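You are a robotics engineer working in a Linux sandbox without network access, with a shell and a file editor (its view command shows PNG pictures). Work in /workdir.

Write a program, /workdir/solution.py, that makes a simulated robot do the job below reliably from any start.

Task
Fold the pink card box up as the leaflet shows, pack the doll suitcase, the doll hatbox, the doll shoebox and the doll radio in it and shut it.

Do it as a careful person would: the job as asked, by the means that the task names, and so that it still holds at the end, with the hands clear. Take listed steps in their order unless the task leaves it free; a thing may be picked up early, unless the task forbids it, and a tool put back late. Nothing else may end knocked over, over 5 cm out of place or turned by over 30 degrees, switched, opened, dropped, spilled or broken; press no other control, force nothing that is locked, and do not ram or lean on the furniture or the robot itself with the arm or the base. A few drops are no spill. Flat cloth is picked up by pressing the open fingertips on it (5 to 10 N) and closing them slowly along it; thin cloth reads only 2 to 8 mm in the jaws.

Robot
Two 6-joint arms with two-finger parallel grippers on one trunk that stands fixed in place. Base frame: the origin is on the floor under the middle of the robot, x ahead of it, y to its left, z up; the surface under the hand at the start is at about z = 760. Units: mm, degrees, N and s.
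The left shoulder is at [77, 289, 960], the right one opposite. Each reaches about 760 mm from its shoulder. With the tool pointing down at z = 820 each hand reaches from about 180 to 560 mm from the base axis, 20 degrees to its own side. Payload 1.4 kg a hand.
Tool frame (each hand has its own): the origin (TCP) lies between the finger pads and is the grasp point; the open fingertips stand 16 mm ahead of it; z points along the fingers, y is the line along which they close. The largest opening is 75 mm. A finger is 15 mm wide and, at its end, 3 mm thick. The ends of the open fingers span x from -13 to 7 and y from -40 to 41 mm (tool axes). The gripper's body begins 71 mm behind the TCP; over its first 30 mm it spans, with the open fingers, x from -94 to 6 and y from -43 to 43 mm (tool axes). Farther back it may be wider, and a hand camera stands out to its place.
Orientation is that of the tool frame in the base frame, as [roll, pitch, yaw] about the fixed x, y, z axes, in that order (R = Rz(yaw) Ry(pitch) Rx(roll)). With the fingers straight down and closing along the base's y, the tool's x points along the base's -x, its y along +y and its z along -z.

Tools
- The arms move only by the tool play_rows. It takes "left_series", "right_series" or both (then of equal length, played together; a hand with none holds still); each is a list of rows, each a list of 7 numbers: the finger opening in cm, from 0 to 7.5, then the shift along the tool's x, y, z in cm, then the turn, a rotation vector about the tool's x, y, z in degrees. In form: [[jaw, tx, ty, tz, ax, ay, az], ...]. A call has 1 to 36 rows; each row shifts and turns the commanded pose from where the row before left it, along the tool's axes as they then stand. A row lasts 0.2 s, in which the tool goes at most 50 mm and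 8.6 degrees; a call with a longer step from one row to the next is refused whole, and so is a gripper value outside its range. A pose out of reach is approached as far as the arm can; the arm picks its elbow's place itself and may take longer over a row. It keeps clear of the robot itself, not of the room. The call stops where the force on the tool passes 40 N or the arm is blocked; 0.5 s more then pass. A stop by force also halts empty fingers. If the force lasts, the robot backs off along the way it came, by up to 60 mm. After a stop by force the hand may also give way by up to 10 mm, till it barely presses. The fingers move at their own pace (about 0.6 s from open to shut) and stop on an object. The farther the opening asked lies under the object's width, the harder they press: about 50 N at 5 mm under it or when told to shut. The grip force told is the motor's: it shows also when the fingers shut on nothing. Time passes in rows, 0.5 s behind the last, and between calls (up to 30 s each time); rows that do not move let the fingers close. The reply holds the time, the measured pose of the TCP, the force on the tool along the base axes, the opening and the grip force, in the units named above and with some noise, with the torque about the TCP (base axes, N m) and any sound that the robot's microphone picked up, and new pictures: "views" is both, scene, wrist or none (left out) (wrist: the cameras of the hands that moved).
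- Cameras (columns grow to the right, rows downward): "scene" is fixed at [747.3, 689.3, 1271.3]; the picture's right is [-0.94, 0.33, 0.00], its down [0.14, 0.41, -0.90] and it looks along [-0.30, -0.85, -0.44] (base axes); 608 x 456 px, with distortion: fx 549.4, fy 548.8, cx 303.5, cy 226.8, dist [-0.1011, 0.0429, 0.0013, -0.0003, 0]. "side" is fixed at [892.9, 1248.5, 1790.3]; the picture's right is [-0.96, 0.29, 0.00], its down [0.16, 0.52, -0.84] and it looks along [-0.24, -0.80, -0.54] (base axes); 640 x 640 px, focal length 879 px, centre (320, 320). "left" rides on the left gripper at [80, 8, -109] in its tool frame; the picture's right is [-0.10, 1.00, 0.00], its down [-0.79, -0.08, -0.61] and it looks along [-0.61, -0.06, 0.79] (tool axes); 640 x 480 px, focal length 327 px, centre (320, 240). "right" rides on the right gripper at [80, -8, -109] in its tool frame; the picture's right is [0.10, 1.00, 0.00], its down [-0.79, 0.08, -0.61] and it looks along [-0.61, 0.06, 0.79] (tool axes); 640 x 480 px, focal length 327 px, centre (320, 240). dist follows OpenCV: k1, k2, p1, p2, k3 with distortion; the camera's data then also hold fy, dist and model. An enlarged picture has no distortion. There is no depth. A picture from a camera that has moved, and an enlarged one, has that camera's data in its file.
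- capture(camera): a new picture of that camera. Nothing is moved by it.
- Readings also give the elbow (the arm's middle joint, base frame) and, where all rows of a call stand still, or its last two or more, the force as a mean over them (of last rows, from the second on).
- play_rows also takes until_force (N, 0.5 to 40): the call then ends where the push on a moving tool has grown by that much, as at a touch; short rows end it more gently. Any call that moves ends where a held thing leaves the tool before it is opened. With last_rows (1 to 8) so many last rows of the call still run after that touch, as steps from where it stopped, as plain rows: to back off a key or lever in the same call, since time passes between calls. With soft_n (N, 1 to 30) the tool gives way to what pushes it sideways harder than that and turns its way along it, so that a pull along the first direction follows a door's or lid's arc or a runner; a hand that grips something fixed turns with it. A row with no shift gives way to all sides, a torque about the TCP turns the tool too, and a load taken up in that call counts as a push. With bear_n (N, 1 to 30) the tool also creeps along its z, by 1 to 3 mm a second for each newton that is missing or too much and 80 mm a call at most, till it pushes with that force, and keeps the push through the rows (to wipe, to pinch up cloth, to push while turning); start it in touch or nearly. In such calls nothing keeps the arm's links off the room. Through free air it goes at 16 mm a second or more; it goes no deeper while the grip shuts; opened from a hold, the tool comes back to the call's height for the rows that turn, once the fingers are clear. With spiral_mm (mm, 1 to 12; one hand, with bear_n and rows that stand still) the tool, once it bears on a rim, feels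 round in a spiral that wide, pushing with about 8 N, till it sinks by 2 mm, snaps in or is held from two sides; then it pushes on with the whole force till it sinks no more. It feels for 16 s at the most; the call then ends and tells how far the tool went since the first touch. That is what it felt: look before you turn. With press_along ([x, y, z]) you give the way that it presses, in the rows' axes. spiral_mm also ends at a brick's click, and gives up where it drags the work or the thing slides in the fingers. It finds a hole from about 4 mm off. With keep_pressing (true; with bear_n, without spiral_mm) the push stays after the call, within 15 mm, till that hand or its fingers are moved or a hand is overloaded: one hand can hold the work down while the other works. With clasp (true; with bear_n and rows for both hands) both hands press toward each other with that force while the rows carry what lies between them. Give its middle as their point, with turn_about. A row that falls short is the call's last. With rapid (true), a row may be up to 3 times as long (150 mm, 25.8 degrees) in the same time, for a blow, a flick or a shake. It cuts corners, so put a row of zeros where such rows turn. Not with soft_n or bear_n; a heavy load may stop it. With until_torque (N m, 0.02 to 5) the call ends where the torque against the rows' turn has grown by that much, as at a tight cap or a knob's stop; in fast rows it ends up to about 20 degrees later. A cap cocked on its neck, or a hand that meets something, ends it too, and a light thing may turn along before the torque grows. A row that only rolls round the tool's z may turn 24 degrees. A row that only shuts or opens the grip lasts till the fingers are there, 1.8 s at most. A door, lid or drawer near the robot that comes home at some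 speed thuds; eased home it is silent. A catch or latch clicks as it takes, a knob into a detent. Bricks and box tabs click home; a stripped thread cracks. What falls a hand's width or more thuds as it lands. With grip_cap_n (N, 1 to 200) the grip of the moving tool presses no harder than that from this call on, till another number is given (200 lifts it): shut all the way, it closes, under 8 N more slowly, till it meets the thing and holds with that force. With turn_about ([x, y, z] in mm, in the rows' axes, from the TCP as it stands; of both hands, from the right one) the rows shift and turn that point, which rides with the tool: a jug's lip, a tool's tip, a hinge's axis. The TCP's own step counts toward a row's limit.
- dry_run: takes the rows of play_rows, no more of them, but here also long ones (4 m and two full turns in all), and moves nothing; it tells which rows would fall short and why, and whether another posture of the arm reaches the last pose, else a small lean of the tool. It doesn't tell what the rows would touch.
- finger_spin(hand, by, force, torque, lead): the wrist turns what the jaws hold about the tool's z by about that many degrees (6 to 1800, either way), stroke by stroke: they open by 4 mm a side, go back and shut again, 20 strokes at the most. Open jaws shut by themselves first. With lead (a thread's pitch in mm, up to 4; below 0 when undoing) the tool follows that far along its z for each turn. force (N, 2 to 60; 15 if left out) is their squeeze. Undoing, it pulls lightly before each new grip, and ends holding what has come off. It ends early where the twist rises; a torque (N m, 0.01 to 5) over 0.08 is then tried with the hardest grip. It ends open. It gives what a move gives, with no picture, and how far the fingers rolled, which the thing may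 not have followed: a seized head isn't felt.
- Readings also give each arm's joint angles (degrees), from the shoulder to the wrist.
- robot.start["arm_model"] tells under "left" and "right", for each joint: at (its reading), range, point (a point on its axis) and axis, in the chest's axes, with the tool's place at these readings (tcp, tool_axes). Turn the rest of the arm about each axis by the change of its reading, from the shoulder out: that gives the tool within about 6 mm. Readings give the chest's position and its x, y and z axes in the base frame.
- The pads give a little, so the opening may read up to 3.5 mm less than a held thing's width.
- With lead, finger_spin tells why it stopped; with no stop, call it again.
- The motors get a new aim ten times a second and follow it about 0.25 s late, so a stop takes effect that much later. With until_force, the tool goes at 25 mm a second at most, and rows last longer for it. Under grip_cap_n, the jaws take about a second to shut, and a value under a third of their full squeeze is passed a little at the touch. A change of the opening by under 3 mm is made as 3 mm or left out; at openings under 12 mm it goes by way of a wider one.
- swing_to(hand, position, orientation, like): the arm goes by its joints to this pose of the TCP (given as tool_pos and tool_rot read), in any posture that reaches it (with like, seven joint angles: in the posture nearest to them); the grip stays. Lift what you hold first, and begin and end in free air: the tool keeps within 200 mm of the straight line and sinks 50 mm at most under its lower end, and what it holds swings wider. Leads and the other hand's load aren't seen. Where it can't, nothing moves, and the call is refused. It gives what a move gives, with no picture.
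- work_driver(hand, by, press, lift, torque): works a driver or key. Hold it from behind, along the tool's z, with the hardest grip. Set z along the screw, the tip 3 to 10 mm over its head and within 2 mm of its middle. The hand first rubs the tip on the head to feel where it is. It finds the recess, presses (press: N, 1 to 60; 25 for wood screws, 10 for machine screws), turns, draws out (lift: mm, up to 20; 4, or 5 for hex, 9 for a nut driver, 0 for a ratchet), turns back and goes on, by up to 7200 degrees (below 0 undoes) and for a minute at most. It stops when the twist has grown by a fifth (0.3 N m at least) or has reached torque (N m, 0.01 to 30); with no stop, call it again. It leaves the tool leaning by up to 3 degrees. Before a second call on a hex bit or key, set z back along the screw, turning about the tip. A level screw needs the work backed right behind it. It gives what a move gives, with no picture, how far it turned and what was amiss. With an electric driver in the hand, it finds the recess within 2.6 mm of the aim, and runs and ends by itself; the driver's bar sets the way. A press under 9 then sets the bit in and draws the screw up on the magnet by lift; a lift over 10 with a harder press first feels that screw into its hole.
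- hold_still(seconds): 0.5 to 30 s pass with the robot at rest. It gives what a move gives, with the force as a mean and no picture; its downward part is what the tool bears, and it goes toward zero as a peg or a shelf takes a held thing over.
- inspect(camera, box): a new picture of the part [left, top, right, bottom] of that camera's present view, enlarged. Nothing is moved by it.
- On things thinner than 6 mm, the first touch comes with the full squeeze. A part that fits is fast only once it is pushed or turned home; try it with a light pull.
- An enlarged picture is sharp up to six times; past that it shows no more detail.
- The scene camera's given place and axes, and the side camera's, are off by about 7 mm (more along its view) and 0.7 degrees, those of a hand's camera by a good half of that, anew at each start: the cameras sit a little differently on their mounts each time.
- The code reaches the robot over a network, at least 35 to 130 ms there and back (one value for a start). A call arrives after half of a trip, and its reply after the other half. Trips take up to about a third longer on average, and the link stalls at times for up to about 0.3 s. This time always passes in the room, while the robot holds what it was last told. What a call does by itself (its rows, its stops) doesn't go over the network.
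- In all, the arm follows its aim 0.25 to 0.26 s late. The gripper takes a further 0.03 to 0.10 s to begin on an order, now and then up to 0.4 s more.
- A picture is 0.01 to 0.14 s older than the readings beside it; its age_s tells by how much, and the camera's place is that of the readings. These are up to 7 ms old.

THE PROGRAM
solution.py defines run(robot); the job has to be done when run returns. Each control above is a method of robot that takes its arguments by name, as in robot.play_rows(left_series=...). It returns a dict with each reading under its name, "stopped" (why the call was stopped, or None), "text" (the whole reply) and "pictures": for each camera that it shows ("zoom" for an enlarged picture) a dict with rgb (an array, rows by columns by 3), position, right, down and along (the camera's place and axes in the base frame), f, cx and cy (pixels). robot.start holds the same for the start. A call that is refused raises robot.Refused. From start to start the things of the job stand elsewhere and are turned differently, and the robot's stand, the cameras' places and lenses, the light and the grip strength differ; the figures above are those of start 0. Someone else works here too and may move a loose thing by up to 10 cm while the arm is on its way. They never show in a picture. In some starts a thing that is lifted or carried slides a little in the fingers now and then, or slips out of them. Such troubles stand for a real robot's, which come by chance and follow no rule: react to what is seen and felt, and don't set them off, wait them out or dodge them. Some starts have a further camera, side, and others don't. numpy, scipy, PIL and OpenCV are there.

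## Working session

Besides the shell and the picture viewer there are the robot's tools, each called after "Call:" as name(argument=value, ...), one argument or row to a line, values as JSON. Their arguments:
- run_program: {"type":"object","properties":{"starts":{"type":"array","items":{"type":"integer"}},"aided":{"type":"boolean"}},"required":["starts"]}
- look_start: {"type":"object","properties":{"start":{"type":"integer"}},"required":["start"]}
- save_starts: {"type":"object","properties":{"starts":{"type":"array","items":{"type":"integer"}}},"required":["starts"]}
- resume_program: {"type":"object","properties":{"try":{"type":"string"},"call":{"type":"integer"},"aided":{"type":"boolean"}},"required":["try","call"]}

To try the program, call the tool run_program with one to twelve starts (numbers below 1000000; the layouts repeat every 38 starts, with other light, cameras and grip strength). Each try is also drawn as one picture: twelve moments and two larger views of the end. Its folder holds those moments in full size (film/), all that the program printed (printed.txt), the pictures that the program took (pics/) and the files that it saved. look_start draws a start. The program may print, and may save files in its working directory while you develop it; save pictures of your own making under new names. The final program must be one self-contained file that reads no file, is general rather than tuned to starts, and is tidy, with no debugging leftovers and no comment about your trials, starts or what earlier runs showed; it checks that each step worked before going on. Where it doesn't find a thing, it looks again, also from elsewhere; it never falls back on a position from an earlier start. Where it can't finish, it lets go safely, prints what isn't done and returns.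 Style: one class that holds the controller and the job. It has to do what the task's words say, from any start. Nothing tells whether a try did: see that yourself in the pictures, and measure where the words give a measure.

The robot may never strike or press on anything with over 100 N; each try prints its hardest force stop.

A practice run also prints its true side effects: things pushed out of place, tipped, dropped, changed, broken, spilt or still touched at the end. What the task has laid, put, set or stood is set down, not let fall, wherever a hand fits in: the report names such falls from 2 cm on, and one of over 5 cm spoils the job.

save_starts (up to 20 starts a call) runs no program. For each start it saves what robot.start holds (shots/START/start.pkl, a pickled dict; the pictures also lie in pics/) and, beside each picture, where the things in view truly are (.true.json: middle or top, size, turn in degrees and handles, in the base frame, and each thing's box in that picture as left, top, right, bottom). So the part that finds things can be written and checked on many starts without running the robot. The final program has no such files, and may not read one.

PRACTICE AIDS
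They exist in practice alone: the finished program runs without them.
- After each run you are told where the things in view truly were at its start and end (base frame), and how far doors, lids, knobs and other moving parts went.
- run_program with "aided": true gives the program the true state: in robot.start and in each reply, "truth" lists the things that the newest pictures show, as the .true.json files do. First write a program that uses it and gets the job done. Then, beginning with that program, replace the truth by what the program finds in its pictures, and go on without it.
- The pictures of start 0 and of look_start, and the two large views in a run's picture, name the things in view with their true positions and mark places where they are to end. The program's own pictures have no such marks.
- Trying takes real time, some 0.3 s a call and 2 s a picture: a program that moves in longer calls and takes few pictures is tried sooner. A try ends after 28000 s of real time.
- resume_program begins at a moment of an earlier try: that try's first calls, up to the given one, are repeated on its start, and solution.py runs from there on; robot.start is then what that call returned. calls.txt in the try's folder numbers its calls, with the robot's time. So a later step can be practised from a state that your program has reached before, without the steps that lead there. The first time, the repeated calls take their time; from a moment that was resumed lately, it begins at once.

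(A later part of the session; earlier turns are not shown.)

```bash
cd /workdir/src; grep -n "    def \|^def \|^class " a_geom.py b_core.py c_job.py d_dev.py | awk -F: '{printf "%s:%s %s\n",$1,$2,$3}' | sed 's/    def //; s/(self, /(/; s/(self)/()/' | cut -c1-120
```

```text
a_geom.py:22 def turn(vector)
a_geom.py:28 def about(axis, angle)
a_geom.py:34 def turn_of(matrix)
a_geom.py:38 def apply(matrix, vector)
a_geom.py:42 def unit(vector)
a_geom.py:46 def sin(angle)
a_geom.py:50 def cos(angle)
a_geom.py:54 def atan2(y, x)
a_geom.py:58 def acos(value)
a_geom.py:62 def varied(move, **changes)
a_geom.py:66 def variant(move, number)
a_geom.py:87 def arm_foot(hand)
a_geom.py:91 def chain(hand, q)
a_geom.py:107 def forward(hand, q)
a_geom.py:111 def inverse(hand, place, axes)
a_geom.py:130 def jacobian(hand, q, point)
a_geom.py:136 def shift_by(hand, q, change)
a_geom.py:141 def joint_room(q)
a_geom.py:145 def finger_points(side, opening)
a_geom.py:152 def finger_tip(side, opening)
a_geom.py:157 def hand_balls(opening)
a_geom.py:173 def link_balls(points, directions, side)
a_geom.py:182 def foremost(axes, direction, depth=99.)
a_geom.py:200 def box_panels()
a_geom.py:202 mirror(outline)
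a_geom.py:205 both(half)
a_geom.py:253 def carriers(name)
a_geom.py:261 def panel_frames(angles)
a_geom.py:271 def edge_samples(step=4)
a_geom.py:292 def outside(name, flat)
a_geom.py:300 def card_samples(step=18)
a_geom.py:313 def card_points(frames)
a_geom.py:318 def tilted(frames, angle)
a_geom.py:324 def panel_gap(frames, name, points)
a_geom.py:332 def card_between(frames, eye, points, own, upto=.995)
a_geom.py:353 def item_outline(name)
a_geom.py:361 def item_points(name, pose)
a_geom.py:376 def cells(points)
a_geom.py:381 def inside(mask)
a_geom.py:386 def distance_field(heights)
a_geom.py:399 def in_room(poses, points)
a_geom.py:407 def project(picture, points)
a_geom.py:418 def told_camera(picture)
a_geom.py:423 def white_of(image)
a_geom.py:430 def card_colour(image)
a_geom.py:436 def tint(image, hue, card)
a_geom.py:442 def disc(radius)
a_geom.py:446 def grown(mask, *radii)
a_geom.py:454 def lookup(view, image, points)
a_geom.py:461 def silhouette(view, points, parts, shrink=1)
a_geom.py:471 def weighed(view, votes, place, shrink)
a_geom.py:479 def cover(views, points, parts)
a_geom.py:483 def matches(views, masks)
a_geom.py:490 def climb(score, start, steps, halvings)
a_geom.py:503 def sample(image, pixels)
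a_geom.py:508 def edge_pixels(picture, axes, eye, frames, rows, free)
a_geom.py:511 pixel(places)
a_geom.py:534 def card_edges(image, slack)
a_geom.py:547 def edge_strength(edges, pixels, across)
a_geom.py:553 def support(views, poses, angles, panels)
a_geom.py:566 def fingertip(grey, guess, reach=30)
b_core.py:13 class GivenUp(Exception)
b_core.py:17 class Trouble(Exception)
b_core.py:21 class OutOfReach(Trouble)
b_core.py:25 class Stopped(Trouble)
b_core.py:29 class Moved(Trouble)
b_core.py:33 class BoxJob
b_core.py:34 __init__(robot)
b_core.py:52 reading(hand)
b_core.py:55 opening(hand)
b_core.py:58 angle(name)
b_core.py:61 angles(**changes)
b_core.py:67 shape(anchor='base', **changes)
b_core.py:74 supposing(pose=None, **creases)
b_core.py:82 box_frame(x=None)
b_core.py:86 arm_frame(hand, x=None)
b_core.py:94 tool(hand, q=None, x=None)
b_core.py:101 point(hand, tip)
b_core.py:106 joints(hand, place, tool)
b_core.py:113 mount(hand, x)
b_core.py:117 camera(picture, x)
b_core.py:127 arm_balls(hand, q, opening)
b_core.py:137 shoot(name, box=None)
b_core.py:142 develop(name, picture)
b_core.py:150 arm_mask(picture, x)
b_core.py:170 view(picture)
b_core.py:177 card_cover(views, pose, angles)
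b_core.py:180 find_box(pictures)
b_core.py:195 settle(poses, pictures)
b_core.py:212 find_items(names, pictures)
b_core.py:223 screened(view, place)
b_core.py:230 fit_item(name, views, pose, reach=45)
b_core.py:249     score(place)
b_core.py:259 map_room(pictures)
b_core.py:291 edge_marks(picture, x, reach, mask)
b_core.py:314 edge_misses(picture, x, marks)
b_core.py:321     miss(p)
b_core.py:339 fit(picture, x, reaches, mask)
b_core.py:355 guesses(picture, mask, count)
b_core.py:366 study(picture, guesses=0)
b_core.py:380 study_fingers(hand, pictures)
b_core.py:385         pixel(x)
b_core.py:393 measure(miss, free, spread)
b_core.py:406 forget(which, spread)
b_core.py:410 doubt(which, spread)
b_core.py:415 card_gaps(centres, radii, frames, skip)
b_core.py:429 item_gap(name, points)
b_core.py:436 room_gaps(points)
b_core.py:441 gaps(hand, q, opening, frames=None, skip=(), other=None)
b_core.py:460 apart(hand, q, opening, other_q, other_opening)
b_core.py:468 beam_gap(hand, q)
b_core.py:474 clearance(hand, q, opening, **options)
b_core.py:477 way_between(hand, start, end, opening, margin, other, tries)
b_core.py:479     free(a, b)
b_core.py:508 rows(hand, goals, jaws, extra)
b_core.py:523 play(hand, goals, jaws, extra=0., resumes=3)
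b_core.py:544 send(hand, rows, **options)
b_core.py:553 heed_stop()
b_core.py:560 stay(hand)
b_core.py:565 clamp(hand, jaw, force=200)
b_core.py:572 travel(hand, way, jaw)
b_core.py:587 aim_anew(hand)
b_core.py:598 push(hand, q, force, tip=(0, 0, 15))
b_core.py:604 follow(hand, places, axes=None, jaws=None, forces=0., tip=(0, 0, 15), step=4)
b_core.py:623 leans(most=60, count=6000)
b_core.py:631 lookouts(hand, low, high, steep, count=60000)
b_core.py:642 in_sight(axes, eyes, points)
b_core.py:647 survey(count)
b_core.py:666 calibrate(hand, count=4)
b_core.py:678 look_around()
b_core.py:701 card_shown(picture)
b_core.py:705 close_up(name)
b_core.py:714 edge_view(picture)
b_core.py:725 locate(views, panels)
b_core.py:739 scan(views, names, inertia)
b_core.py:767 update(pictures, names, others)
b_core.py:783 snapshots()
b_core.py:787 vantage(names, pictures)
b_core.py:816 look(**expected)
c_job.py:4 options(hand, move, count)
c_job.py:36 pins(region)
c_job.py:46 holds(move)
c_job.py:56 card_clear(poses, move)
c_job.py:62 choose(moves, busy=None)
c_job.py:66     helps(hand, k)
c_job.py:71     sequels(hand, k)
c_job.py:98 side_by_side(hand, move, q, held_q, merit, least)
c_job.py:113 arrange(moves, busy=None)
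c_job.py:134 confirm(*names)
c_job.py:141 bring(ends, margin=10)
c_job.py:160 pin(hold, press)
c_job.py:172 unpin()
c_job.py:180 upright(across, lean, pitch=35, count=1500)
c_job.py:189 edge_stroke(name, top, press=0, back=30)
c_job.py:210 lift_edge(hand, move)
c_job.py:225 squash(hand, move)
c_job.py:237 fold_flat(moves, _)
c_job.py:258 lead(hand, places, forces, tip, jaws=None, offset=0, along_force=False)
c_job.py:273 grip(name, shapes, slant=55, opening=36, pivot=False, count=2500, **more)
c_job.py:288 take(hand, move, force=200)
c_job.py:292 let_go(hand, opening=36, way=45)
c_job.py:297 ajar_moves(name, tries)
c_job.py:312 tip(hand, move)
c_job.py:319 set_ajar(moves, _)
c_job.py:325 touching(name, spots, shapes, axes, side=0)
c_job.py:339 ear_move(name)
c_job.py:363 fold_ear(moves, _)
c_job.py:372 steer(hand, move, keys)
c_job.py:383 roll_move()
c_job.py:419 roll_front(moves, _)
c_job.py:433 seat_tabs(hand, seat)
c_job.py:456 tab_move()
c_job.py:464 prods(direction, least, best, count=4000)
c_job.py:474 back_moves(top=88)
c_job.py:479 break_back(moves, _)
c_job.py:488 on_panel(name, y, gap=0., **creases)
c_job.py:493 lid_move()
c_job.py:511 tuck_move()
c_job.py:526 shut_lid(moves, _)
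c_job.py:529     on_lid(lid)
c_job.py:532     pressing(lid, force)
c_job.py:568 item_frame(name)
c_job.py:573 put(name, foot, yaw)
c_job.py:577 packed(name)
c_job.py:582 picks(name, steepest, count=4000)
c_job.py:600 lays(name, steepest, feet, yaws, merit, count=1500, **more)
c_job.py:614 fetch_moves(name, count=3000)
c_job.py:625 pack_moves(name, count=6000)
c_job.py:639 spot(name, hand)
c_job.py:648 seek(name)
c_job.py:656 carry(moves, _)
c_job.py:661     pick()
c_job.py:666     holding()
c_job.py:669     set_down(places, axes)
c_job.py:713 wall_grips(shapes)
c_job.py:717 within_reach(poses, moves, count=90)
c_job.py:741 chances(poses, moves)
c_job.py:743     chance(*moves, count=90)
c_job.py:746     with_help(move)
c_job.py:755 tilt()
c_job.py:759 ways()
c_job.py:784 make_room(groups)
c_job.py:812 steps_in_reach(groups)
c_job.py:823 can(step)
c_job.py:830 way_back(cost, node)
c_job.py:838 shift_box(pose)
c_job.py:845 slide(poses)
c_job.py:851         grips(count)
c_job.py:875 steps()
c_job.py:877     task(name, done, moves, action, needs=None, **after)
c_job.py:880     fold(name, least, rest, moves, action, title='', **more)
c_job.py:881         done()
c_job.py:888     ajar(name)
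c_job.py:891     pack(name)
c_job.py:905 advance(groups)
c_job.py:921 withdraw()
c_job.py:933 work()
c_job.py:935     to_do()
d_dev.py:11 def slim(p)
d_dev.py:15 class Spy
d_dev.py:16 __init__(robot, job)
d_dev.py:19 __getattr__(name)
d_dev.py:20     call(**k)
d_dev.py:31 class Dev(BoxJob)
d_dev.py:34 __init__(robot)
d_dev.py:39 say(*a, loud=False)
d_dev.py:43 trace(*a)
d_dev.py:46 take_truth(reply)
d_dev.py:50 ta()
d_dev.py:59 tb()
d_dev.py:62 true_angles()
d_dev.py:65 status(hand, tag='', tip=(0, 0, 15))
d_dev.py:70 follow(hand, places, axes=None, jaws=None, forces=0., tip=(0, 0, 15), step=4)
d_dev.py:75 choose(moves, busy=None)
d_dev.py:81 update(pictures, names, others)
d_dev.py:92 fit_item(name, views, pose, reach=45)
d_dev.py:99 settle(poses, pictures)
d_dev.py:105 slide(poses)
d_dev.py:108 advance(groups)
d_dev.py:115 save(name)
d_dev.py:122 vantage(names, pictures)
d_dev.py:125 load(folder, call)
d_dev.py:129 go()
```

```bash
cd /workdir/src; sed -n 1,470p c_job.py
```

```text
    # ------------------------------------------------------------ choosing poses

    def options(self, hand, move, count):
        """The best of a move's variants that this hand can do: their numbers, joint readings and merits."""
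        move.axes = np.broadcast_to(move.axes, move.places.shape + (3,))
        q, room = self.joints(hand, move.places, move.axes)
        room = room.min(1)
        merit, reached = move.merit + .3 * np.minimum(room, 18), np.nonzero(room > 5)[0]
        for failed in self.failed[hand]:
            merit -= 7 * np.exp(-((q[:, 1] - failed) ** 2).sum(1) / 40 ** 2)
        for k, load in getattr(move, 'loads', {}).items():
            extra = self.push(hand, q[reached, k], load)
            give = shift_by(hand, q[reached, k], extra) / GIVE
            merit[reached] -= 12 * np.maximum(give - .8, 0)
            room[reached] *= (give < 1.3) & (joint_room(q[reached, k] + extra) > 2)
        order, slacks = np.argsort(self.random.normal(size=len(room)) * (1 + count / 50) - merit), np.full(len(room), 8.)
        order, found = order[room[order] > 5], np.zeros(0, int)
        for first in range(0, min(len(order), 1500), 4 * count):
            keep = order[first:first + 4 * count]
            for k, (jaw, shape) in enumerate(zip(move.jaws, move.shapes)):
                if len(keep):
                    gaps = self.gaps(hand, q[keep, k], jaw, shape, skip=('arm', *move.skip))
                    slack = np.min([gap for name, gap in gaps.items() if name not in move.touch], 0)
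                    slacks[keep] = np.minimum(slacks[keep], slack)
                    keep = keep[(slack > 1.5) & (np.min(list(gaps.values()), 0) > -3)]
            for k, load in getattr(move, 'loads', {}).items():
                keep = keep[self.beam_gap(hand, q[keep, k] + self.push(hand, q[keep, k], load)) > 4]
            found = np.r_[found, keep]
            if len(found) >= count:
                break
        merit += .5 * (slacks - 8)
        found = found[np.argsort(-merit[found])][:count]
        return found, q[found], merit[found]

    def pins(self, region):
        """A move in which the shut fingers come down between two corners, on flat card or on the front wall's top."""
        axes = self.leans(50, 9000 if region == RIM else 2500)
        spots = np.c_[self.random.uniform(*region, (len(axes), 2)), np.full(len(axes), 51. if region == RIM else 3.)]
        tips = foremost(axes, -Z) + np.outer(-2 * np.sign(axes[:, 2, 1]), Y)
        under = [name for name in NAMES if panel_gap(self.shape(), name, spots).min() < 8 and (region == RIM or abs(self.angle(name)) < 20)]
        merit = -.1 * acos(-axes[:, 2, 2]) - .02 * np.linalg.norm(spots[:, :2] - np.mean(region, 0), axis=1)
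        return SimpleNamespace(places=(spots - apply(axes, tips))[:, None] + [30 * Z, 0 * Z], axes=axes[:, None].repeat(2, 1),
                               merit=merit, jaws=[0, 0], touch=('table', *under), skip=(), spot=spots, tip=tips)

    def holds(self, move):
        """Ways to hold the box down in a move's region, while it goes through its shapes."""
        held = move.shapes[:getattr(move, 'release', None)]
        shapes = [self.shape(), *held[::-max(1, len(held) // 5)]]
        keys, ways = np.minimum(range(len(shapes)), 1), [self.pins(move.region)]
        if self.hold and np.array_equal(np.clip(self.hold.spot[:2], *move.region), self.hold.spot[:2]):
            ways.insert(0, varied(self.hold, merit=np.array([6.]), places=self.hold.places[None], axes=self.hold.axes[None], kept=True))
        return [varied(way, places=way.places[:, keys], axes=way.axes[:, keys], shapes=shapes, jaws=0 * keys, loads={1: move.press})
                for way in ways]

    def card_clear(self, poses, move):
        """For each pose of the box, whether the card that a move raises stays clear of the things around."""
        points, now = np.array([card_points(shape) for shape in move.shapes[::-2]]), card_points(self.shape())
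        points = points[points[..., 2] > now[:, 2] + 12][::3]
        return (self.field[cells(in_room(poses, points))] > 0).all(1)

    def choose(self, moves, busy=None):
        """The best hand and variant among some moves, its joint readings, and the other hand's hold if one is needed.
        A busy hand stays where it is."""
        @lru_cache(None)
        def helps(hand, k):
            ways = [way for way in self.holds(moves[k]) if getattr(way, 'hand', hand) == hand]
            return [(way, *self.options(hand, way, 200 // len(ways))) for way in ways]

        @lru_cache(None)
        def sequels(hand, k):
            return self.options(hand, moves[k].sequel, 60)[1]

        choices, best = [], (-np.inf,)
        for k, move in enumerate(moves):
            for hand in sorted(set(getattr(move, 'hands', SIDE)) - {busy}) * int(self.card_clear(self.x[None, BOX], move)[0]):
                choices += [(merit, hand, k, number, q) for number, q, merit in zip(*self.options(hand, move, 24))]
        for merit, hand, k, number, q in sorted(choices, key=lambda choice: -choice[0]):
            move, other = moves[k], OTHER[hand]
            if not hasattr(move, 'region'):
                if not busy or self.apart(hand, q, max(move.jaws), self.reading(busy), 0).min() > 5:
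                    return hand, variant(move, number), q, None
                continue
            if hasattr(move, 'sequel') and (self.apart(hand, q[-2], 0, sequels(other, k), 0).min(1) > 12).sum() < 4:
                continue
            for way, held, held_q, held_merit in helps(other, k):
                both = merit + held_merit + 4
                if hasattr(move, 'out'):
                    both -= .1 * abs(np.cross(np.reshape(way.spot, (-1, 3))[held] - move.places[number, 1], move.out)[:, 2])
                both = self.side_by_side(hand, move, q, held_q, both, best[0] + 1)
                if both.max(initial=-np.inf) > best[0]:
                    hold = self.hold if hasattr(way, 'kept') else varied(variant(way, held[both.argmax()]), hand=other)
                    best = both.max(), hand, variant(move, number), q, hold
        if len(best) == 1:
            raise OutOfReach('no pose of the arms reaches the place')
        return best[1:]

    def side_by_side(self, hand, move, q, held_q, merit, least):
        """The merits of holds during a move, lowered where the arms come close; holds under the least are ruled out.
        The robot also keeps apart the poses that the arms are sent to in order to push."""
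        held_q = np.concatenate([held_q[:, :2], held_q[:, 1:2] + self.push(OTHER[hand], held_q[:, 1:2], move.press)], 1)
        last = getattr(move, 'release', len(q)) - 1
        poses = [(k, q[k], 0) for k in (0, *range(last, 0, -2))] + \
                [(k, q[k] + self.push(hand, q[k], load), 5) for k, load in getattr(move, 'loads', {}).items()]
        lowered = merit.copy()
        for k, pose, ease in poses:
            rest = lowered > least
            if rest.any():
                apart = (self.apart(hand, pose, move.jaws[k], held_q[rest][:, [1, 2] if k else [0, 0]], 0) + [ease, 5]).min(1)
                lowered[rest] = np.where(apart > 5, np.minimum(lowered[rest], merit[rest] - 4 + .2 * apart), -np.inf)
        return np.where(lowered > least, lowered, -np.inf)

    def arrange(self, moves, busy=None):
        """Chooses a hand and a variant among some moves, holds the box with the other hand if the move asks for
        that, and brings the hand to the move's first pose."""
        hand, move, q, hold = self.choose(moves, busy)
        self.failed[hand].append(q[1])
        self.bent.update(self.unsure)
        ends = {hand: (q[0], move.jaws[0])}
        if hold is None or hold is not self.hold:
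            self.unpin()
            if hold:
                ends[hold.hand] = self.joints(hold.hand, hold.places[0], hold.axes[0])[0], 0
                self.failed[hold.hand].append(ends[hold.hand][0])
            elif not busy and self.apart(hand, q, 75, self.reading(OTHER[hand]), 75).min() < 25:
                ends[OTHER[hand]] = PARK, self.jaw[OTHER[hand]]
        self.bring(ends)
        if not busy:
            self.confirm(*self.unsure)
        if hold:
            self.pin(hold, move.press)
        return hand, move

    def confirm(self, *names):
        """Makes sure that the box and these of its creases are still as they were when a move was planned."""
        pose, angles = self.x[BOX], self.angles()
        quality, _ = self.update(self.snapshots(), [], names)
        if quality < .25 or (abs(self.x[BOX] - pose) > [9, 9, 4]).any() or abs(self.angles() - angles).max() > 12:
            raise Moved("the box isn't as it was")

    def bring(self, ends, margin=10):
        """Takes the hands to their joint readings and openings, one after the other, parking one if it is in the way."""
        orders = [[(hand, *ends[hand]) for hand in order] for order in permutations(ends)]
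        parked = {hand: (hand, PARK, self.jaw[hand]) for hand in ends}
        orders += [[parked[order[-1][0]], *order] for order in orders] + \
                  [[parked[step[0]] for step in order] + order for order in orders if len(order) > 1]
        for tries, order in product((0, 60, 400), orders):
            state, ways = {hand: (self.reading(hand), self.opening(hand)) for hand in SIDE}, []
            for hand, end, jaw in order:
                ways.append(self.way_between(hand, state[hand][0], end, max(jaw, state[hand][1]), margin, state[OTHER[hand]], tries))
                state[hand] = end, jaw
                if ways[-1] is None:
                    break
            else:
                for (hand, _, jaw), way in zip(order, ways):
                    self.travel(hand, way, jaw)
                return
        raise Trouble('the arms find no free way')

    def pin(self, hold, press):
        """Presses the box on the table with a force."""
        hand, place, tip = hold.hand, hold.places[1], hold.tip
        if not self.hold:
            place = place + self.lead(hand, [place + 9 * Z], [0 * Z], tip) * [1, 1, .5]
            self.follow(hand, [place - Z] * 3, forces=[-2 * Z, press * Z * .6, press], tip=tip, step=6)
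        if np.linalg.norm(self.force[hand] - press) > 1:
            self.follow(hand, self.tool(hand, self.goal[hand])[0], forces=press, tip=tip)
        self.hold, hold.press = hold, press
        if self.point(hand, tip)[2] < hold.spot[2] - 14 + .7 * press[2]:
            raise Trouble('the fingers slipped off the wall')

    def unpin(self):
        hold, self.hold = self.hold, None
        if hold:
            place = self.tool(hold.hand, self.goal[hold.hand])[0]
            self.follow(hold.hand, [place, place + 33 * Z], tip=hold.tip, step=9)

    # ------------------------------------------------------------ folding

    def upright(self, across, lean, pitch=35, count=1500):
        """Tool axes whose fingers close along a level direction and lean toward it, and the finger on that side."""
        side = self.random.choice([-1., 1.], count)
        y = np.outer(side, across)
        pitches = self.random.uniform(-pitch, pitch, count)
        axes = about(np.cross(Z, across), self.random.uniform(*lean, count)) @ about(across, pitches) @ \
            np.stack([np.cross(y, -Z), y, 0 * y - Z], -1)
        return axes, side, -.1 * abs(pitches)

    def edge_stroke(self, name, top, press=0, back=30):
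        """A move in which the outer finger's pad leads a panel's free edge from the table up and over. Then it goes back
        beyond the upright; from 27 mm on, the inner finger draws the panel with it."""
        (_, point, axis, *_), (length, along, region) = PANELS[name], STROKES[name]
        out, angles = np.cross(Z, axis), np.r_[0, 0, np.linspace(np.clip(self.angle(name), 8, 60), 78, 6), 90, 103, 120, 135, 150, 176]
        angles = np.r_[angles[angles < top - 4], top]
        axes, side, merit = self.upright(out, (4, 8))
        jaws = np.interp(angles, [45, 90], [60, 30])
        tips = foremost(axes, -Z)[:, None] + np.multiply.outer(np.outer(side, jaws / 2), Y)
        shift = self.random.uniform(*along, len(axes))
        radial, normal = (np.outer(f(angles), out) + np.outer(g(angles), Z) for f, g in ((cos, sin), (sin, lambda a: -cos(a))))
        path = point + 1.5 * normal + radial * np.where(angles < 82, length, length - 11)[:, None] \
            - np.outer(np.where(angles < 82, np.minimum(length * sin(angles), 7 + angles / 10), 0), Z + .1 * out)
        path[:2] += [5 * out + 30 * Z, 5 * out]
        return SimpleNamespace(places=path + np.outer(shift, abs(axis))[:, None] - apply(axes[:, None], tips), axes=axes[:, None],
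                               jaws=jaws, tips=tips, shapes=[self.shape()] * 2 + [self.shape(**{name: a}) for a in angles[2:]],
                               merit=merit - .03 * abs(shift - np.mean(along)), touch=('table', PANELS[name][0], 'base'),
                               skip=[other for other in NAMES if name in carriers(other)], angles=angles[2:], out=out, length=length,
                               name=name, region=region, press=TORQUE / length * out - 24 * Z, squash=press, back=back,
                               loads={1: -2.1 * TORQUE / length * out, 4: -2 * TORQUE / length * out, -1: -.8 * press * Z})

    def lift_edge(self, hand, move):
        """Lifts a panel that lies flat by the friction of a fingertip on its edge."""
        out, tip, length, angle, force = move.out, move.tips[0], move.length, 0, np.linalg.norm(move.loads[1])
        self.follow(hand, move.places[1] - [0 * Z, Z], move.axes[1], forces=[0 * Z, -2.5 * Z], tip=tip, step=5)
        self.follow(hand, self.stay(hand), forces=-force * out - 2 * Z, tip=tip)
        start, hinge = self.stay(hand), self.point(hand, tip) - length * out
        for goal in range(12, 80, 9):
            ahead, along, normal = about(np.cross(out, Z), np.array([goal, angle + 4, angle + 94])) @ out
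            self.follow(hand, start + length * (ahead - out), forces=TORQUE / length * min(angle / 14 + .5, 1) * normal - force * along, tip=tip, step=2)
            spoke = self.point(hand, tip) - hinge
            angle = atan2(spoke[2], spoke @ out)
            if angle > 34 or spoke @ along < length - 12:
                break
        self.follow(hand, [self.stay(hand) + 6 * Z, move.places[0] + 20 * Z + 4 * out], move.axes[1], tip=tip, step=6)

    def squash(self, hand, move):
        """Presses a panel that leans inward as far down as it goes, by force and not by way."""
        tip, axes = move.tips[-1], move.axes[-1]
        for share in (.3, .5, .75, 1, 1, 1):
            spoke = self.point(hand, tip) - PANELS[move.name][1]
            angle = 90 + atan2(-spoke @ move.out, spoke[2])
            spot = self.point(hand, tip) + (move.length - 14 - np.hypot(spoke @ move.out, spoke[2])) * (cos(angle) * move.out + sin(angle) * Z)
            slant = min(angle + 20, 170)
            self.follow(hand, spot - axes @ tip, axes, forces=max(share * move.squash, 8) * (cos(slant) * Z - sin(slant) * move.out), tip=tip)
< truncated lines 234-255 >
...step=7)
        self.look(**{move.name: 90 if move.squash else 55})

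    def lead(self, hand, places, forces, tip, jaws=None, offset=0, along_force=False):
        """Leads the tool through places against a load that is only roughly known. Gives the offset that it took."""
        axes = self.tool(hand, self.goal[hand])[1]
        for k, (place, force) in enumerate(zip(places, forces)):
            for _ in range(3):
                self.follow(hand, place + offset, jaws=None if jaws is None else jaws[k], forces=force, tip=tip, step=3)
                miss = place + axes @ tip - self.point(hand, tip)
                if along_force:
                    miss = unit(force) * (miss @ unit(force))
                self.trace('miss', miss)
                offset = offset + .8 * np.clip(miss, -10, 10)
                if np.linalg.norm(miss) < (3 if k == len(places) - 1 else 8):
                    break
        return offset

    def grip(self, name, shapes, slant=55, opening=36, pivot=False, count=2500, **more):
        """A move in which the fingers come over a wall's edge, take it by its faces and go with it through these shapes.
        With pivot, the wall may do some of its turning between the pads."""
        (ends, inward), k, side = GRIPS[name], NUMBER[name], self.random.choice([-1., 1.], count)
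        slants, share = self.random.uniform(-slant, slant, count), self.random.random(count)
        y, z = np.outer(side, Z), apply(about(Z, slants), inward)
        axes, shapes = np.stack([np.cross(y, z), y, z], -1), [self.shape()] * 2 + shapes
        turns, shifts = np.array([s[0][k] for s in shapes]), np.array([s[1][k] for s in shapes])
        places = (ends[0] + np.outer(share, np.subtract(ends[1], ends[0])))[:, None] - np.eye(len(shapes))[0, :, None] * 45 * z[:, None]
        slip = pivot * self.random.random(count)
        swings = turn(np.multiply.outer(-slip, turn_of(turns @ turns[0].T))) @ turns if pivot else turns
        return SimpleNamespace(places=apply(turns, places) + shifts, axes=swings @ axes[:, None], shapes=shapes,
                               jaws=[opening] * 2 + [3] * (len(shapes) - 2), merit=-.06 * abs(slants) - 2 * abs(share - .5) - 3 * slip,
                               touch=(), skip=(name, 'top', 'inner', 'earL', 'earR') if name == 'front' else (name,), **more)

    def take(self, hand, move, force=200):
        self.follow(hand, move.places[1], move.axes[1], step=7)
        return self.clamp(hand, 0, force)

    def let_go(self, hand, opening=36, way=45):
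        place, axes = self.tool(hand, self.goal[hand])
        self.clamp(hand, opening)
        self.follow(hand, place - way * axes[:, 2], step=8)

    def ajar_moves(self, name, tries):
        """Moves that bend a crease of flat card: the rest of the blank is tipped up by a wall that stands while
        the panel is held down, or a fingertip lifts the panel's edge."""
        (region, walls), top, moves = TIPPING[name], min(46 + 6 * tries, 64), []
        shapes = [self.shape(name, **{name: a}) for a in np.linspace(0, top, 5)[1:]]
        for move in [self.grip(wall, shapes, 45) for wall in walls if self.angle(wall) > 70]:
            lever = np.linalg.norm(move.places[:, 3] - move.places[:, 2], axis=1) / np.radians(top / 4)
            moves.append(varied(move, name=name, region=region, press=-22 * Z, action=self.tip, lever=lever,
                                merit=move.merit - .15 * np.maximum(min(100, lever.max()) - lever, 0)))
        if name in STROKES and (name.startswith('side') or tries > 1):
            move = self.edge_stroke(name, 45)
            push = -min(3 + .4 * tries, 4) * TORQUE / move.length * move.out
            moves.append(varied(move, action=self.lift_edge, merit=move.merit - 12, loads={1: push, -1: push}, press=move.press - 3 * Z))
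        return moves

    def tip(self, hand, move):
        self.take(hand, move)
        self.follow(hand, move.places[2:], move.axes[2:], forces=(.5 + TORQUE / move.lever) * unit(np.diff(move.places[1:], axis=0)), step=6)
        self.follow(hand, move.places[-2:0:-1], move.axes[-2:0:-1], step=8)
        self.let_go(hand)
        self.unpin()

    def set_ajar(self, moves, _):
        """Bends a panel's crease so far that it stays off the table."""
        hand, move = self.arrange(moves)
        move.action(hand, move)
        self.look(**{move.name: 10})

    def touching(self, name, spots, shapes, axes, side=0):
        """Where a fingertip is when its finger just touches a panel's outer face, over these spots of the panel and
        in these shapes, and the points of the panel that it touches. Side names the finger, or is 0 for both."""
        balls, k = hand_balls(0), NUMBER[name]
        finger = balls[(balls[:, 3] == 0) & (balls[:, 2] > -46), :3] - TIP
        mine = np.outer(np.broadcast_to(side, len(axes)), finger[:, 1]) >= 0
        axes, tips, contacts = np.broadcast_to(axes, (len(axes), len(shapes), 3, 3)), [], []
        for i, ((x, y, gap), (turns, shifts)) in enumerate(zip(spots, shapes)):
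            flat = finger @ np.swapaxes(axes[:, i], 1, 2) @ turns[k] + [x, y, 0]
            first = np.where((outside(name, flat) < 0) & mine, flat[..., 2], -99).argmax(1)
            contacts.append(flat[np.arange(len(flat)), first])
            tips.append(turns[k] @ [x, y, 0] + shifts[k] - np.outer(contacts[-1][:, 2] + gap, turns[k][:, 2]))
        return np.stack(tips, 1), np.stack(contacts, 1)

    def ear_move(self, name):
        """A move that swings an ear in and pinches it on its side. Unless the other ear props the side, it is
        pushed near its foot, or the side would tip in and the ear's corner catch on the floor."""
        (sx, sy), wall, start = np.sign(PANELS[name][3][0]), PANELS[name][0], min(self.angle(name), 70)
        propped = max(self.angle(ear + name[-1]) for ear in ('ear', 'rear') if ear != name[:-1]) > 70
        angles = np.r_[start, start, [a for a in (-20, 5, 30, 55, 80, 105, 130, 155, 180) if a > start + 5]]
        heights = np.interp(angles, [80, 130], [28 if propped else 18, 33])
        spots = np.c_[sx * (96.5 + heights), sy * np.interp(angles, [55, 130], [114, 104]), np.r_[12, 12, 0 * angles[3:], -6]]
        shapes = [self.shape(**{name: a, wall: np.interp(a, [30, 105], [88, 92])}) for a in angles]
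        axes, side, merit = self.upright(-sx * X, (0, 0), 45, 2000)
        twist = self.random.uniform(-1, 1, (len(axes), 3)) * [20, 25, 50] * self.random.random((len(axes), 1))
        axes = turn(twist[:, None] * np.interp(angles, [30, 105], [1, 0])[:, None]) @ axes[:, None]
        tips, contacts = self.touching(name, spots, shapes, axes, side)
        high, far = (abs(contacts[..., :2]) - [96.5, 68.3]).T
        tipping = (high / np.maximum(far, 1))[(angles > 0) & (angles < 100)].mean(0)
        merit = .6 * merit - (4 if propped else 20) * tipping - .02 * np.linalg.norm(twist, axis=1)
        jaws = np.clip(98 - sx * tips[..., 0] + np.interp(angles, [30, 55, 80, 180], [-50, -20, 12, -4]), 0, 75)
        places = tips - apply(axes, finger_tip(side[:, None], jaws))
        places[:, 0] += (68 - heights[0]) * Z
        forces = 2 * np.c_[-sx * cos(angles), -sy * sin(angles), 0 * angles] * (angles < 170)[:, None]
        return SimpleNamespace(places=places, axes=axes, openings=jaws, jaws=np.median(jaws, 0), shapes=shapes, merit=merit,
                               touch=(wall,), skip=(name,), forces=forces, name=name, propped=propped,
                               region=np.add(((-70, -75), (70, 75)), (0, 25 * sy)).tolist(), press=-20 * Z)

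    def fold_ear(self, moves, _):
        """Folds an ear so far that it springs back to square."""
        hand, move = self.arrange(moves)
        self.follow(hand, move.places[1], move.axes[1], move.openings[1], step=9)
        self.follow(hand, move.places[2:], move.axes[2:], move.openings[2:], move.forces[2:], step=6)
        place = move.places[-1] * [0, 1, 1] + np.sign(move.places[-1, 0]) * (89 if move.propped else 96) * X
        self.follow(hand, [place, place + 36 * Z], jaws=12, step=6)
        self.look(**{move.name: 90})

    def steer(self, hand, move, keys):
        """Follows some of a move's poses one by one, and learns how much of its forces the card really takes."""
        forces, share = move.forces, 1
        for k in keys:
            self.follow(hand, move.places[k], move.axes[k], move.jaws[k], share * forces[k], step=5)
            (place, axes), (goal, goal_axes) = self.tool(hand), self.tool(hand, self.goal[hand])
            aside, aside_axes = self.tool(hand, self.goal[hand] + self.push(hand, self.goal[hand], forces[k]))
            ahead, given = (forces[k] @ (p + a @ TIP - goal - goal_axes @ TIP) for p, a in ((place, axes), (aside, aside_axes)))
            share = np.clip(share - .8 * ahead / given, .5, 1.7)
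            self.trace('share', share)

    def roll_move(self):
        """A move in which one fingertip stands the front wall up and rolls its top and the inner wall over the
        ears, while the other finger comes down outside the front wall. A wall that has been rolled before is
        stood up by the outer finger. A key holds the inner fingertip's y and z, the opening, the lean, three creases
        and the force along y and z."""
        axes, side, merit = self.upright(-Y, (-3, 3), 25)
        keys, bends = [], (self.angle('top'), self.angle('inner'))
        curl, steep = sum(bends), np.interp(sum(bends), [55, 100], [40, 20])
        slope = np.array([cos(steep), sin(steep)])
        for a in np.linspace(min(self.angle('front') + .5 * curl * (curl < 30), 50), 88, 6):
            force = np.interp(a, [15, 45], [5.5, 2]), np.interp(a, [15, 45, 88], [1.5, .6, 0])
            if curl < 30:
                keys.append((-75.5 - 101.4 * cos(a), max(101.4 * sin(a) - np.interp(a, [40, 88], [13, 22]), 2), 0, 12, a, 0, 0, *force))
            elif curl < 55:
                keys.append((*self.on_panel('inner', -152, 2, front=a)[1:], 0, 12, a, *bends, *force))
            else:
                keys.append((*75 * slope + [-73 - 52 * cos(a), 48 * sin(a) - 5], 75, steep, a, *bends, 4, 0))
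        for least, room, lean in ((25, -20, 14), (45, 0, 16), (65, 15, 18), (85, 18, 20), (105, 12, 20), (118, 2, 14)):
            a = np.clip(curl, least, 118)
            top = min(a - 12, 90)
            _, y, z = self.on_panel('inner', -154.4, 2 * (a < 90), front=90, top=top, inner=a - top)
            keys.append((y, z, max(y + 73 + room, 0) / cos(lean), lean, 90, top, a - top, 5 * max(cos(a), 0), -np.interp(a, [85, 118], [5.5, 8]) * sin(a)))
            if curl >= 55 and least < 80:
                keys[-1] = (*52 * slope + [-73, 44], 52, steep, 90, *bends, 4, 0)
        y, z, *rest = keys[0]
        keys = np.array([(y - 14, z + 35 + 15 * (curl > 30), *rest), (y - 14, z, *rest), *keys, (-39, 22, 34, 4, 90, 90, 48, 2, -8),
                         (-39, 5, 34, 0, 90, 90, 56, 2, -7), (-39, 75, 34, 0, 90, 90, 90, 0, 0)])
        axes = about(X, keys[:, 3]) @ axes[:, None]
        tips = foremost(axes[:, -1], -Z)[:, None] - np.multiply.outer(np.outer(side, keys[:, 2] / 2), Y)
        shift = self.random.uniform(-45, 45, len(axes))
        places = np.c_[0 * keys[:, 0], keys[:, :2]] + np.outer(shift, X)[:, None] - apply(axes, tips)
        return SimpleNamespace(places=places, axes=axes, jaws=keys[:, 2], merit=1.5 * merit - .05 * abs(shift), touch=('table',),
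                               shapes=[self.shape(front=a, top=b, inner=c) for a, b, c in keys[:, 4:7]], skip=('front', 'top', 'inner'),
                               forces=np.c_[0 * keys[:, 0], keys[:, 7:]], seat=places[:, -1] - [0, 11.5, 75], loads={12: -8 * Z, -2: -25 * Z},
                               region=((-70, 25 if curl >= 55 else 5), (70, 60)), press=-22 * Z)

    def roll_front(self, moves, _):
        """Rolls the front wall over the ears and seats its tabs."""
        hand, move = self.arrange(moves)
        if hasattr(move, 'forces'):
            self.follow(hand, move.places[1], move.axes[1], step=7)
            self.follow(hand, move.places[2:8], move.axes[2:8], move.jaws[2:8], move.forces[2:8], step=6)
            self.x[CREASES] = self.angles(front=85)
            self.update(self.snapshots(), ['front'], [])
            if self.angle('front') < 55:
                raise Trouble("the front wall didn't come up")
            self.steer(hand, move, range(8, 13))
            self.follow(hand, move.places[13:16], move.axes[13:16], move.jaws[13:16], move.forces[13:16])
        self.seat_tabs(hand, move.seat)

    def seat_tabs(self, hand, seat):
        """Pinches the inner wall against the front wall and draws it down with a light grip, until its tabs click.
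        At the seat the fingertips would stand on the table between the two."""
        for height in (14, 8, 18, 12):
            self.follow(hand, seat + [0, 8, height])
            self.trace('pinch', self.clamp(hand, 0))
            if self.opening(hand) < 11.3:
                break
            self.clamp(hand, self.opening(hand) + 18)
        for grip in (12, 12, 15, 10):
            if self.clicks > 1 or not 6 < self.clamp(hand, 0) < 13:
                break
            self.clamp(hand, 0, grip)
            with suppress(Stopped):
                self.follow(hand, [self.stay(hand)] * 3, forces=np.outer([-8, -16, -25], Z))
            self.follow(hand, self.stay(hand))
            if self.clicks < 2:
                self.clamp(hand, 15)
                self.lead(hand, [seat + 20 * Z], [0 * Z], TIP)
        self.clamp(hand, self.opening(hand) + 19)
        self.follow(hand, seat + [[0, 2, 16], [0, 0, 70]], step=6)
        self.look(**dict(front=90, top=81, inner=99, earL=90, earR=90, sideL=91, sideR=91) if self.clicks > 1 else dict(front=55, top=55, inner=62))

    def tab_move(self):
        """A move in which the fingers come down on both sides of the rolled front wall."""
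        axes, _, merit = self.upright(-Y, (-3, 3), 30)
        shift = self.random.uniform(-40, 40, len(axes))
        seats = np.outer(shift, X) - 67.5 * Y - apply(axes, foremost(axes, -Z))
        return SimpleNamespace(places=seats[:, None] + [[0, 8, 80], [0, 8, 6]], axes=axes[:, None], jaws=[36, 36], shapes=[self.shape()] * 2,
                               seat=seats, loads={1: -23 * Z}, merit=merit - .05 * abs(shift), touch=('base',), skip=('front', 'top', 'inner', 'earL', 'earR'))

    def prods(self, direction, least, best, count=4000):
        """Tool axes in which the shut fingers' tip goes ahead in a level direction, with the tip, the lean of the
        fingers' leading face and a merit."""
        axes, balls = self.leans(58, count), hand_balls(0)
        tips = foremost(axes, unit(direction - .5 * Z))
        above = (balls[(balls[:, 3] == 0) & (balls[:, 2] < -10), :3] - tips[:, None]) @ np.swapaxes(axes, 1, 2)
        lean = atan2(-above @ direction, above[..., 2]).min(1)
```

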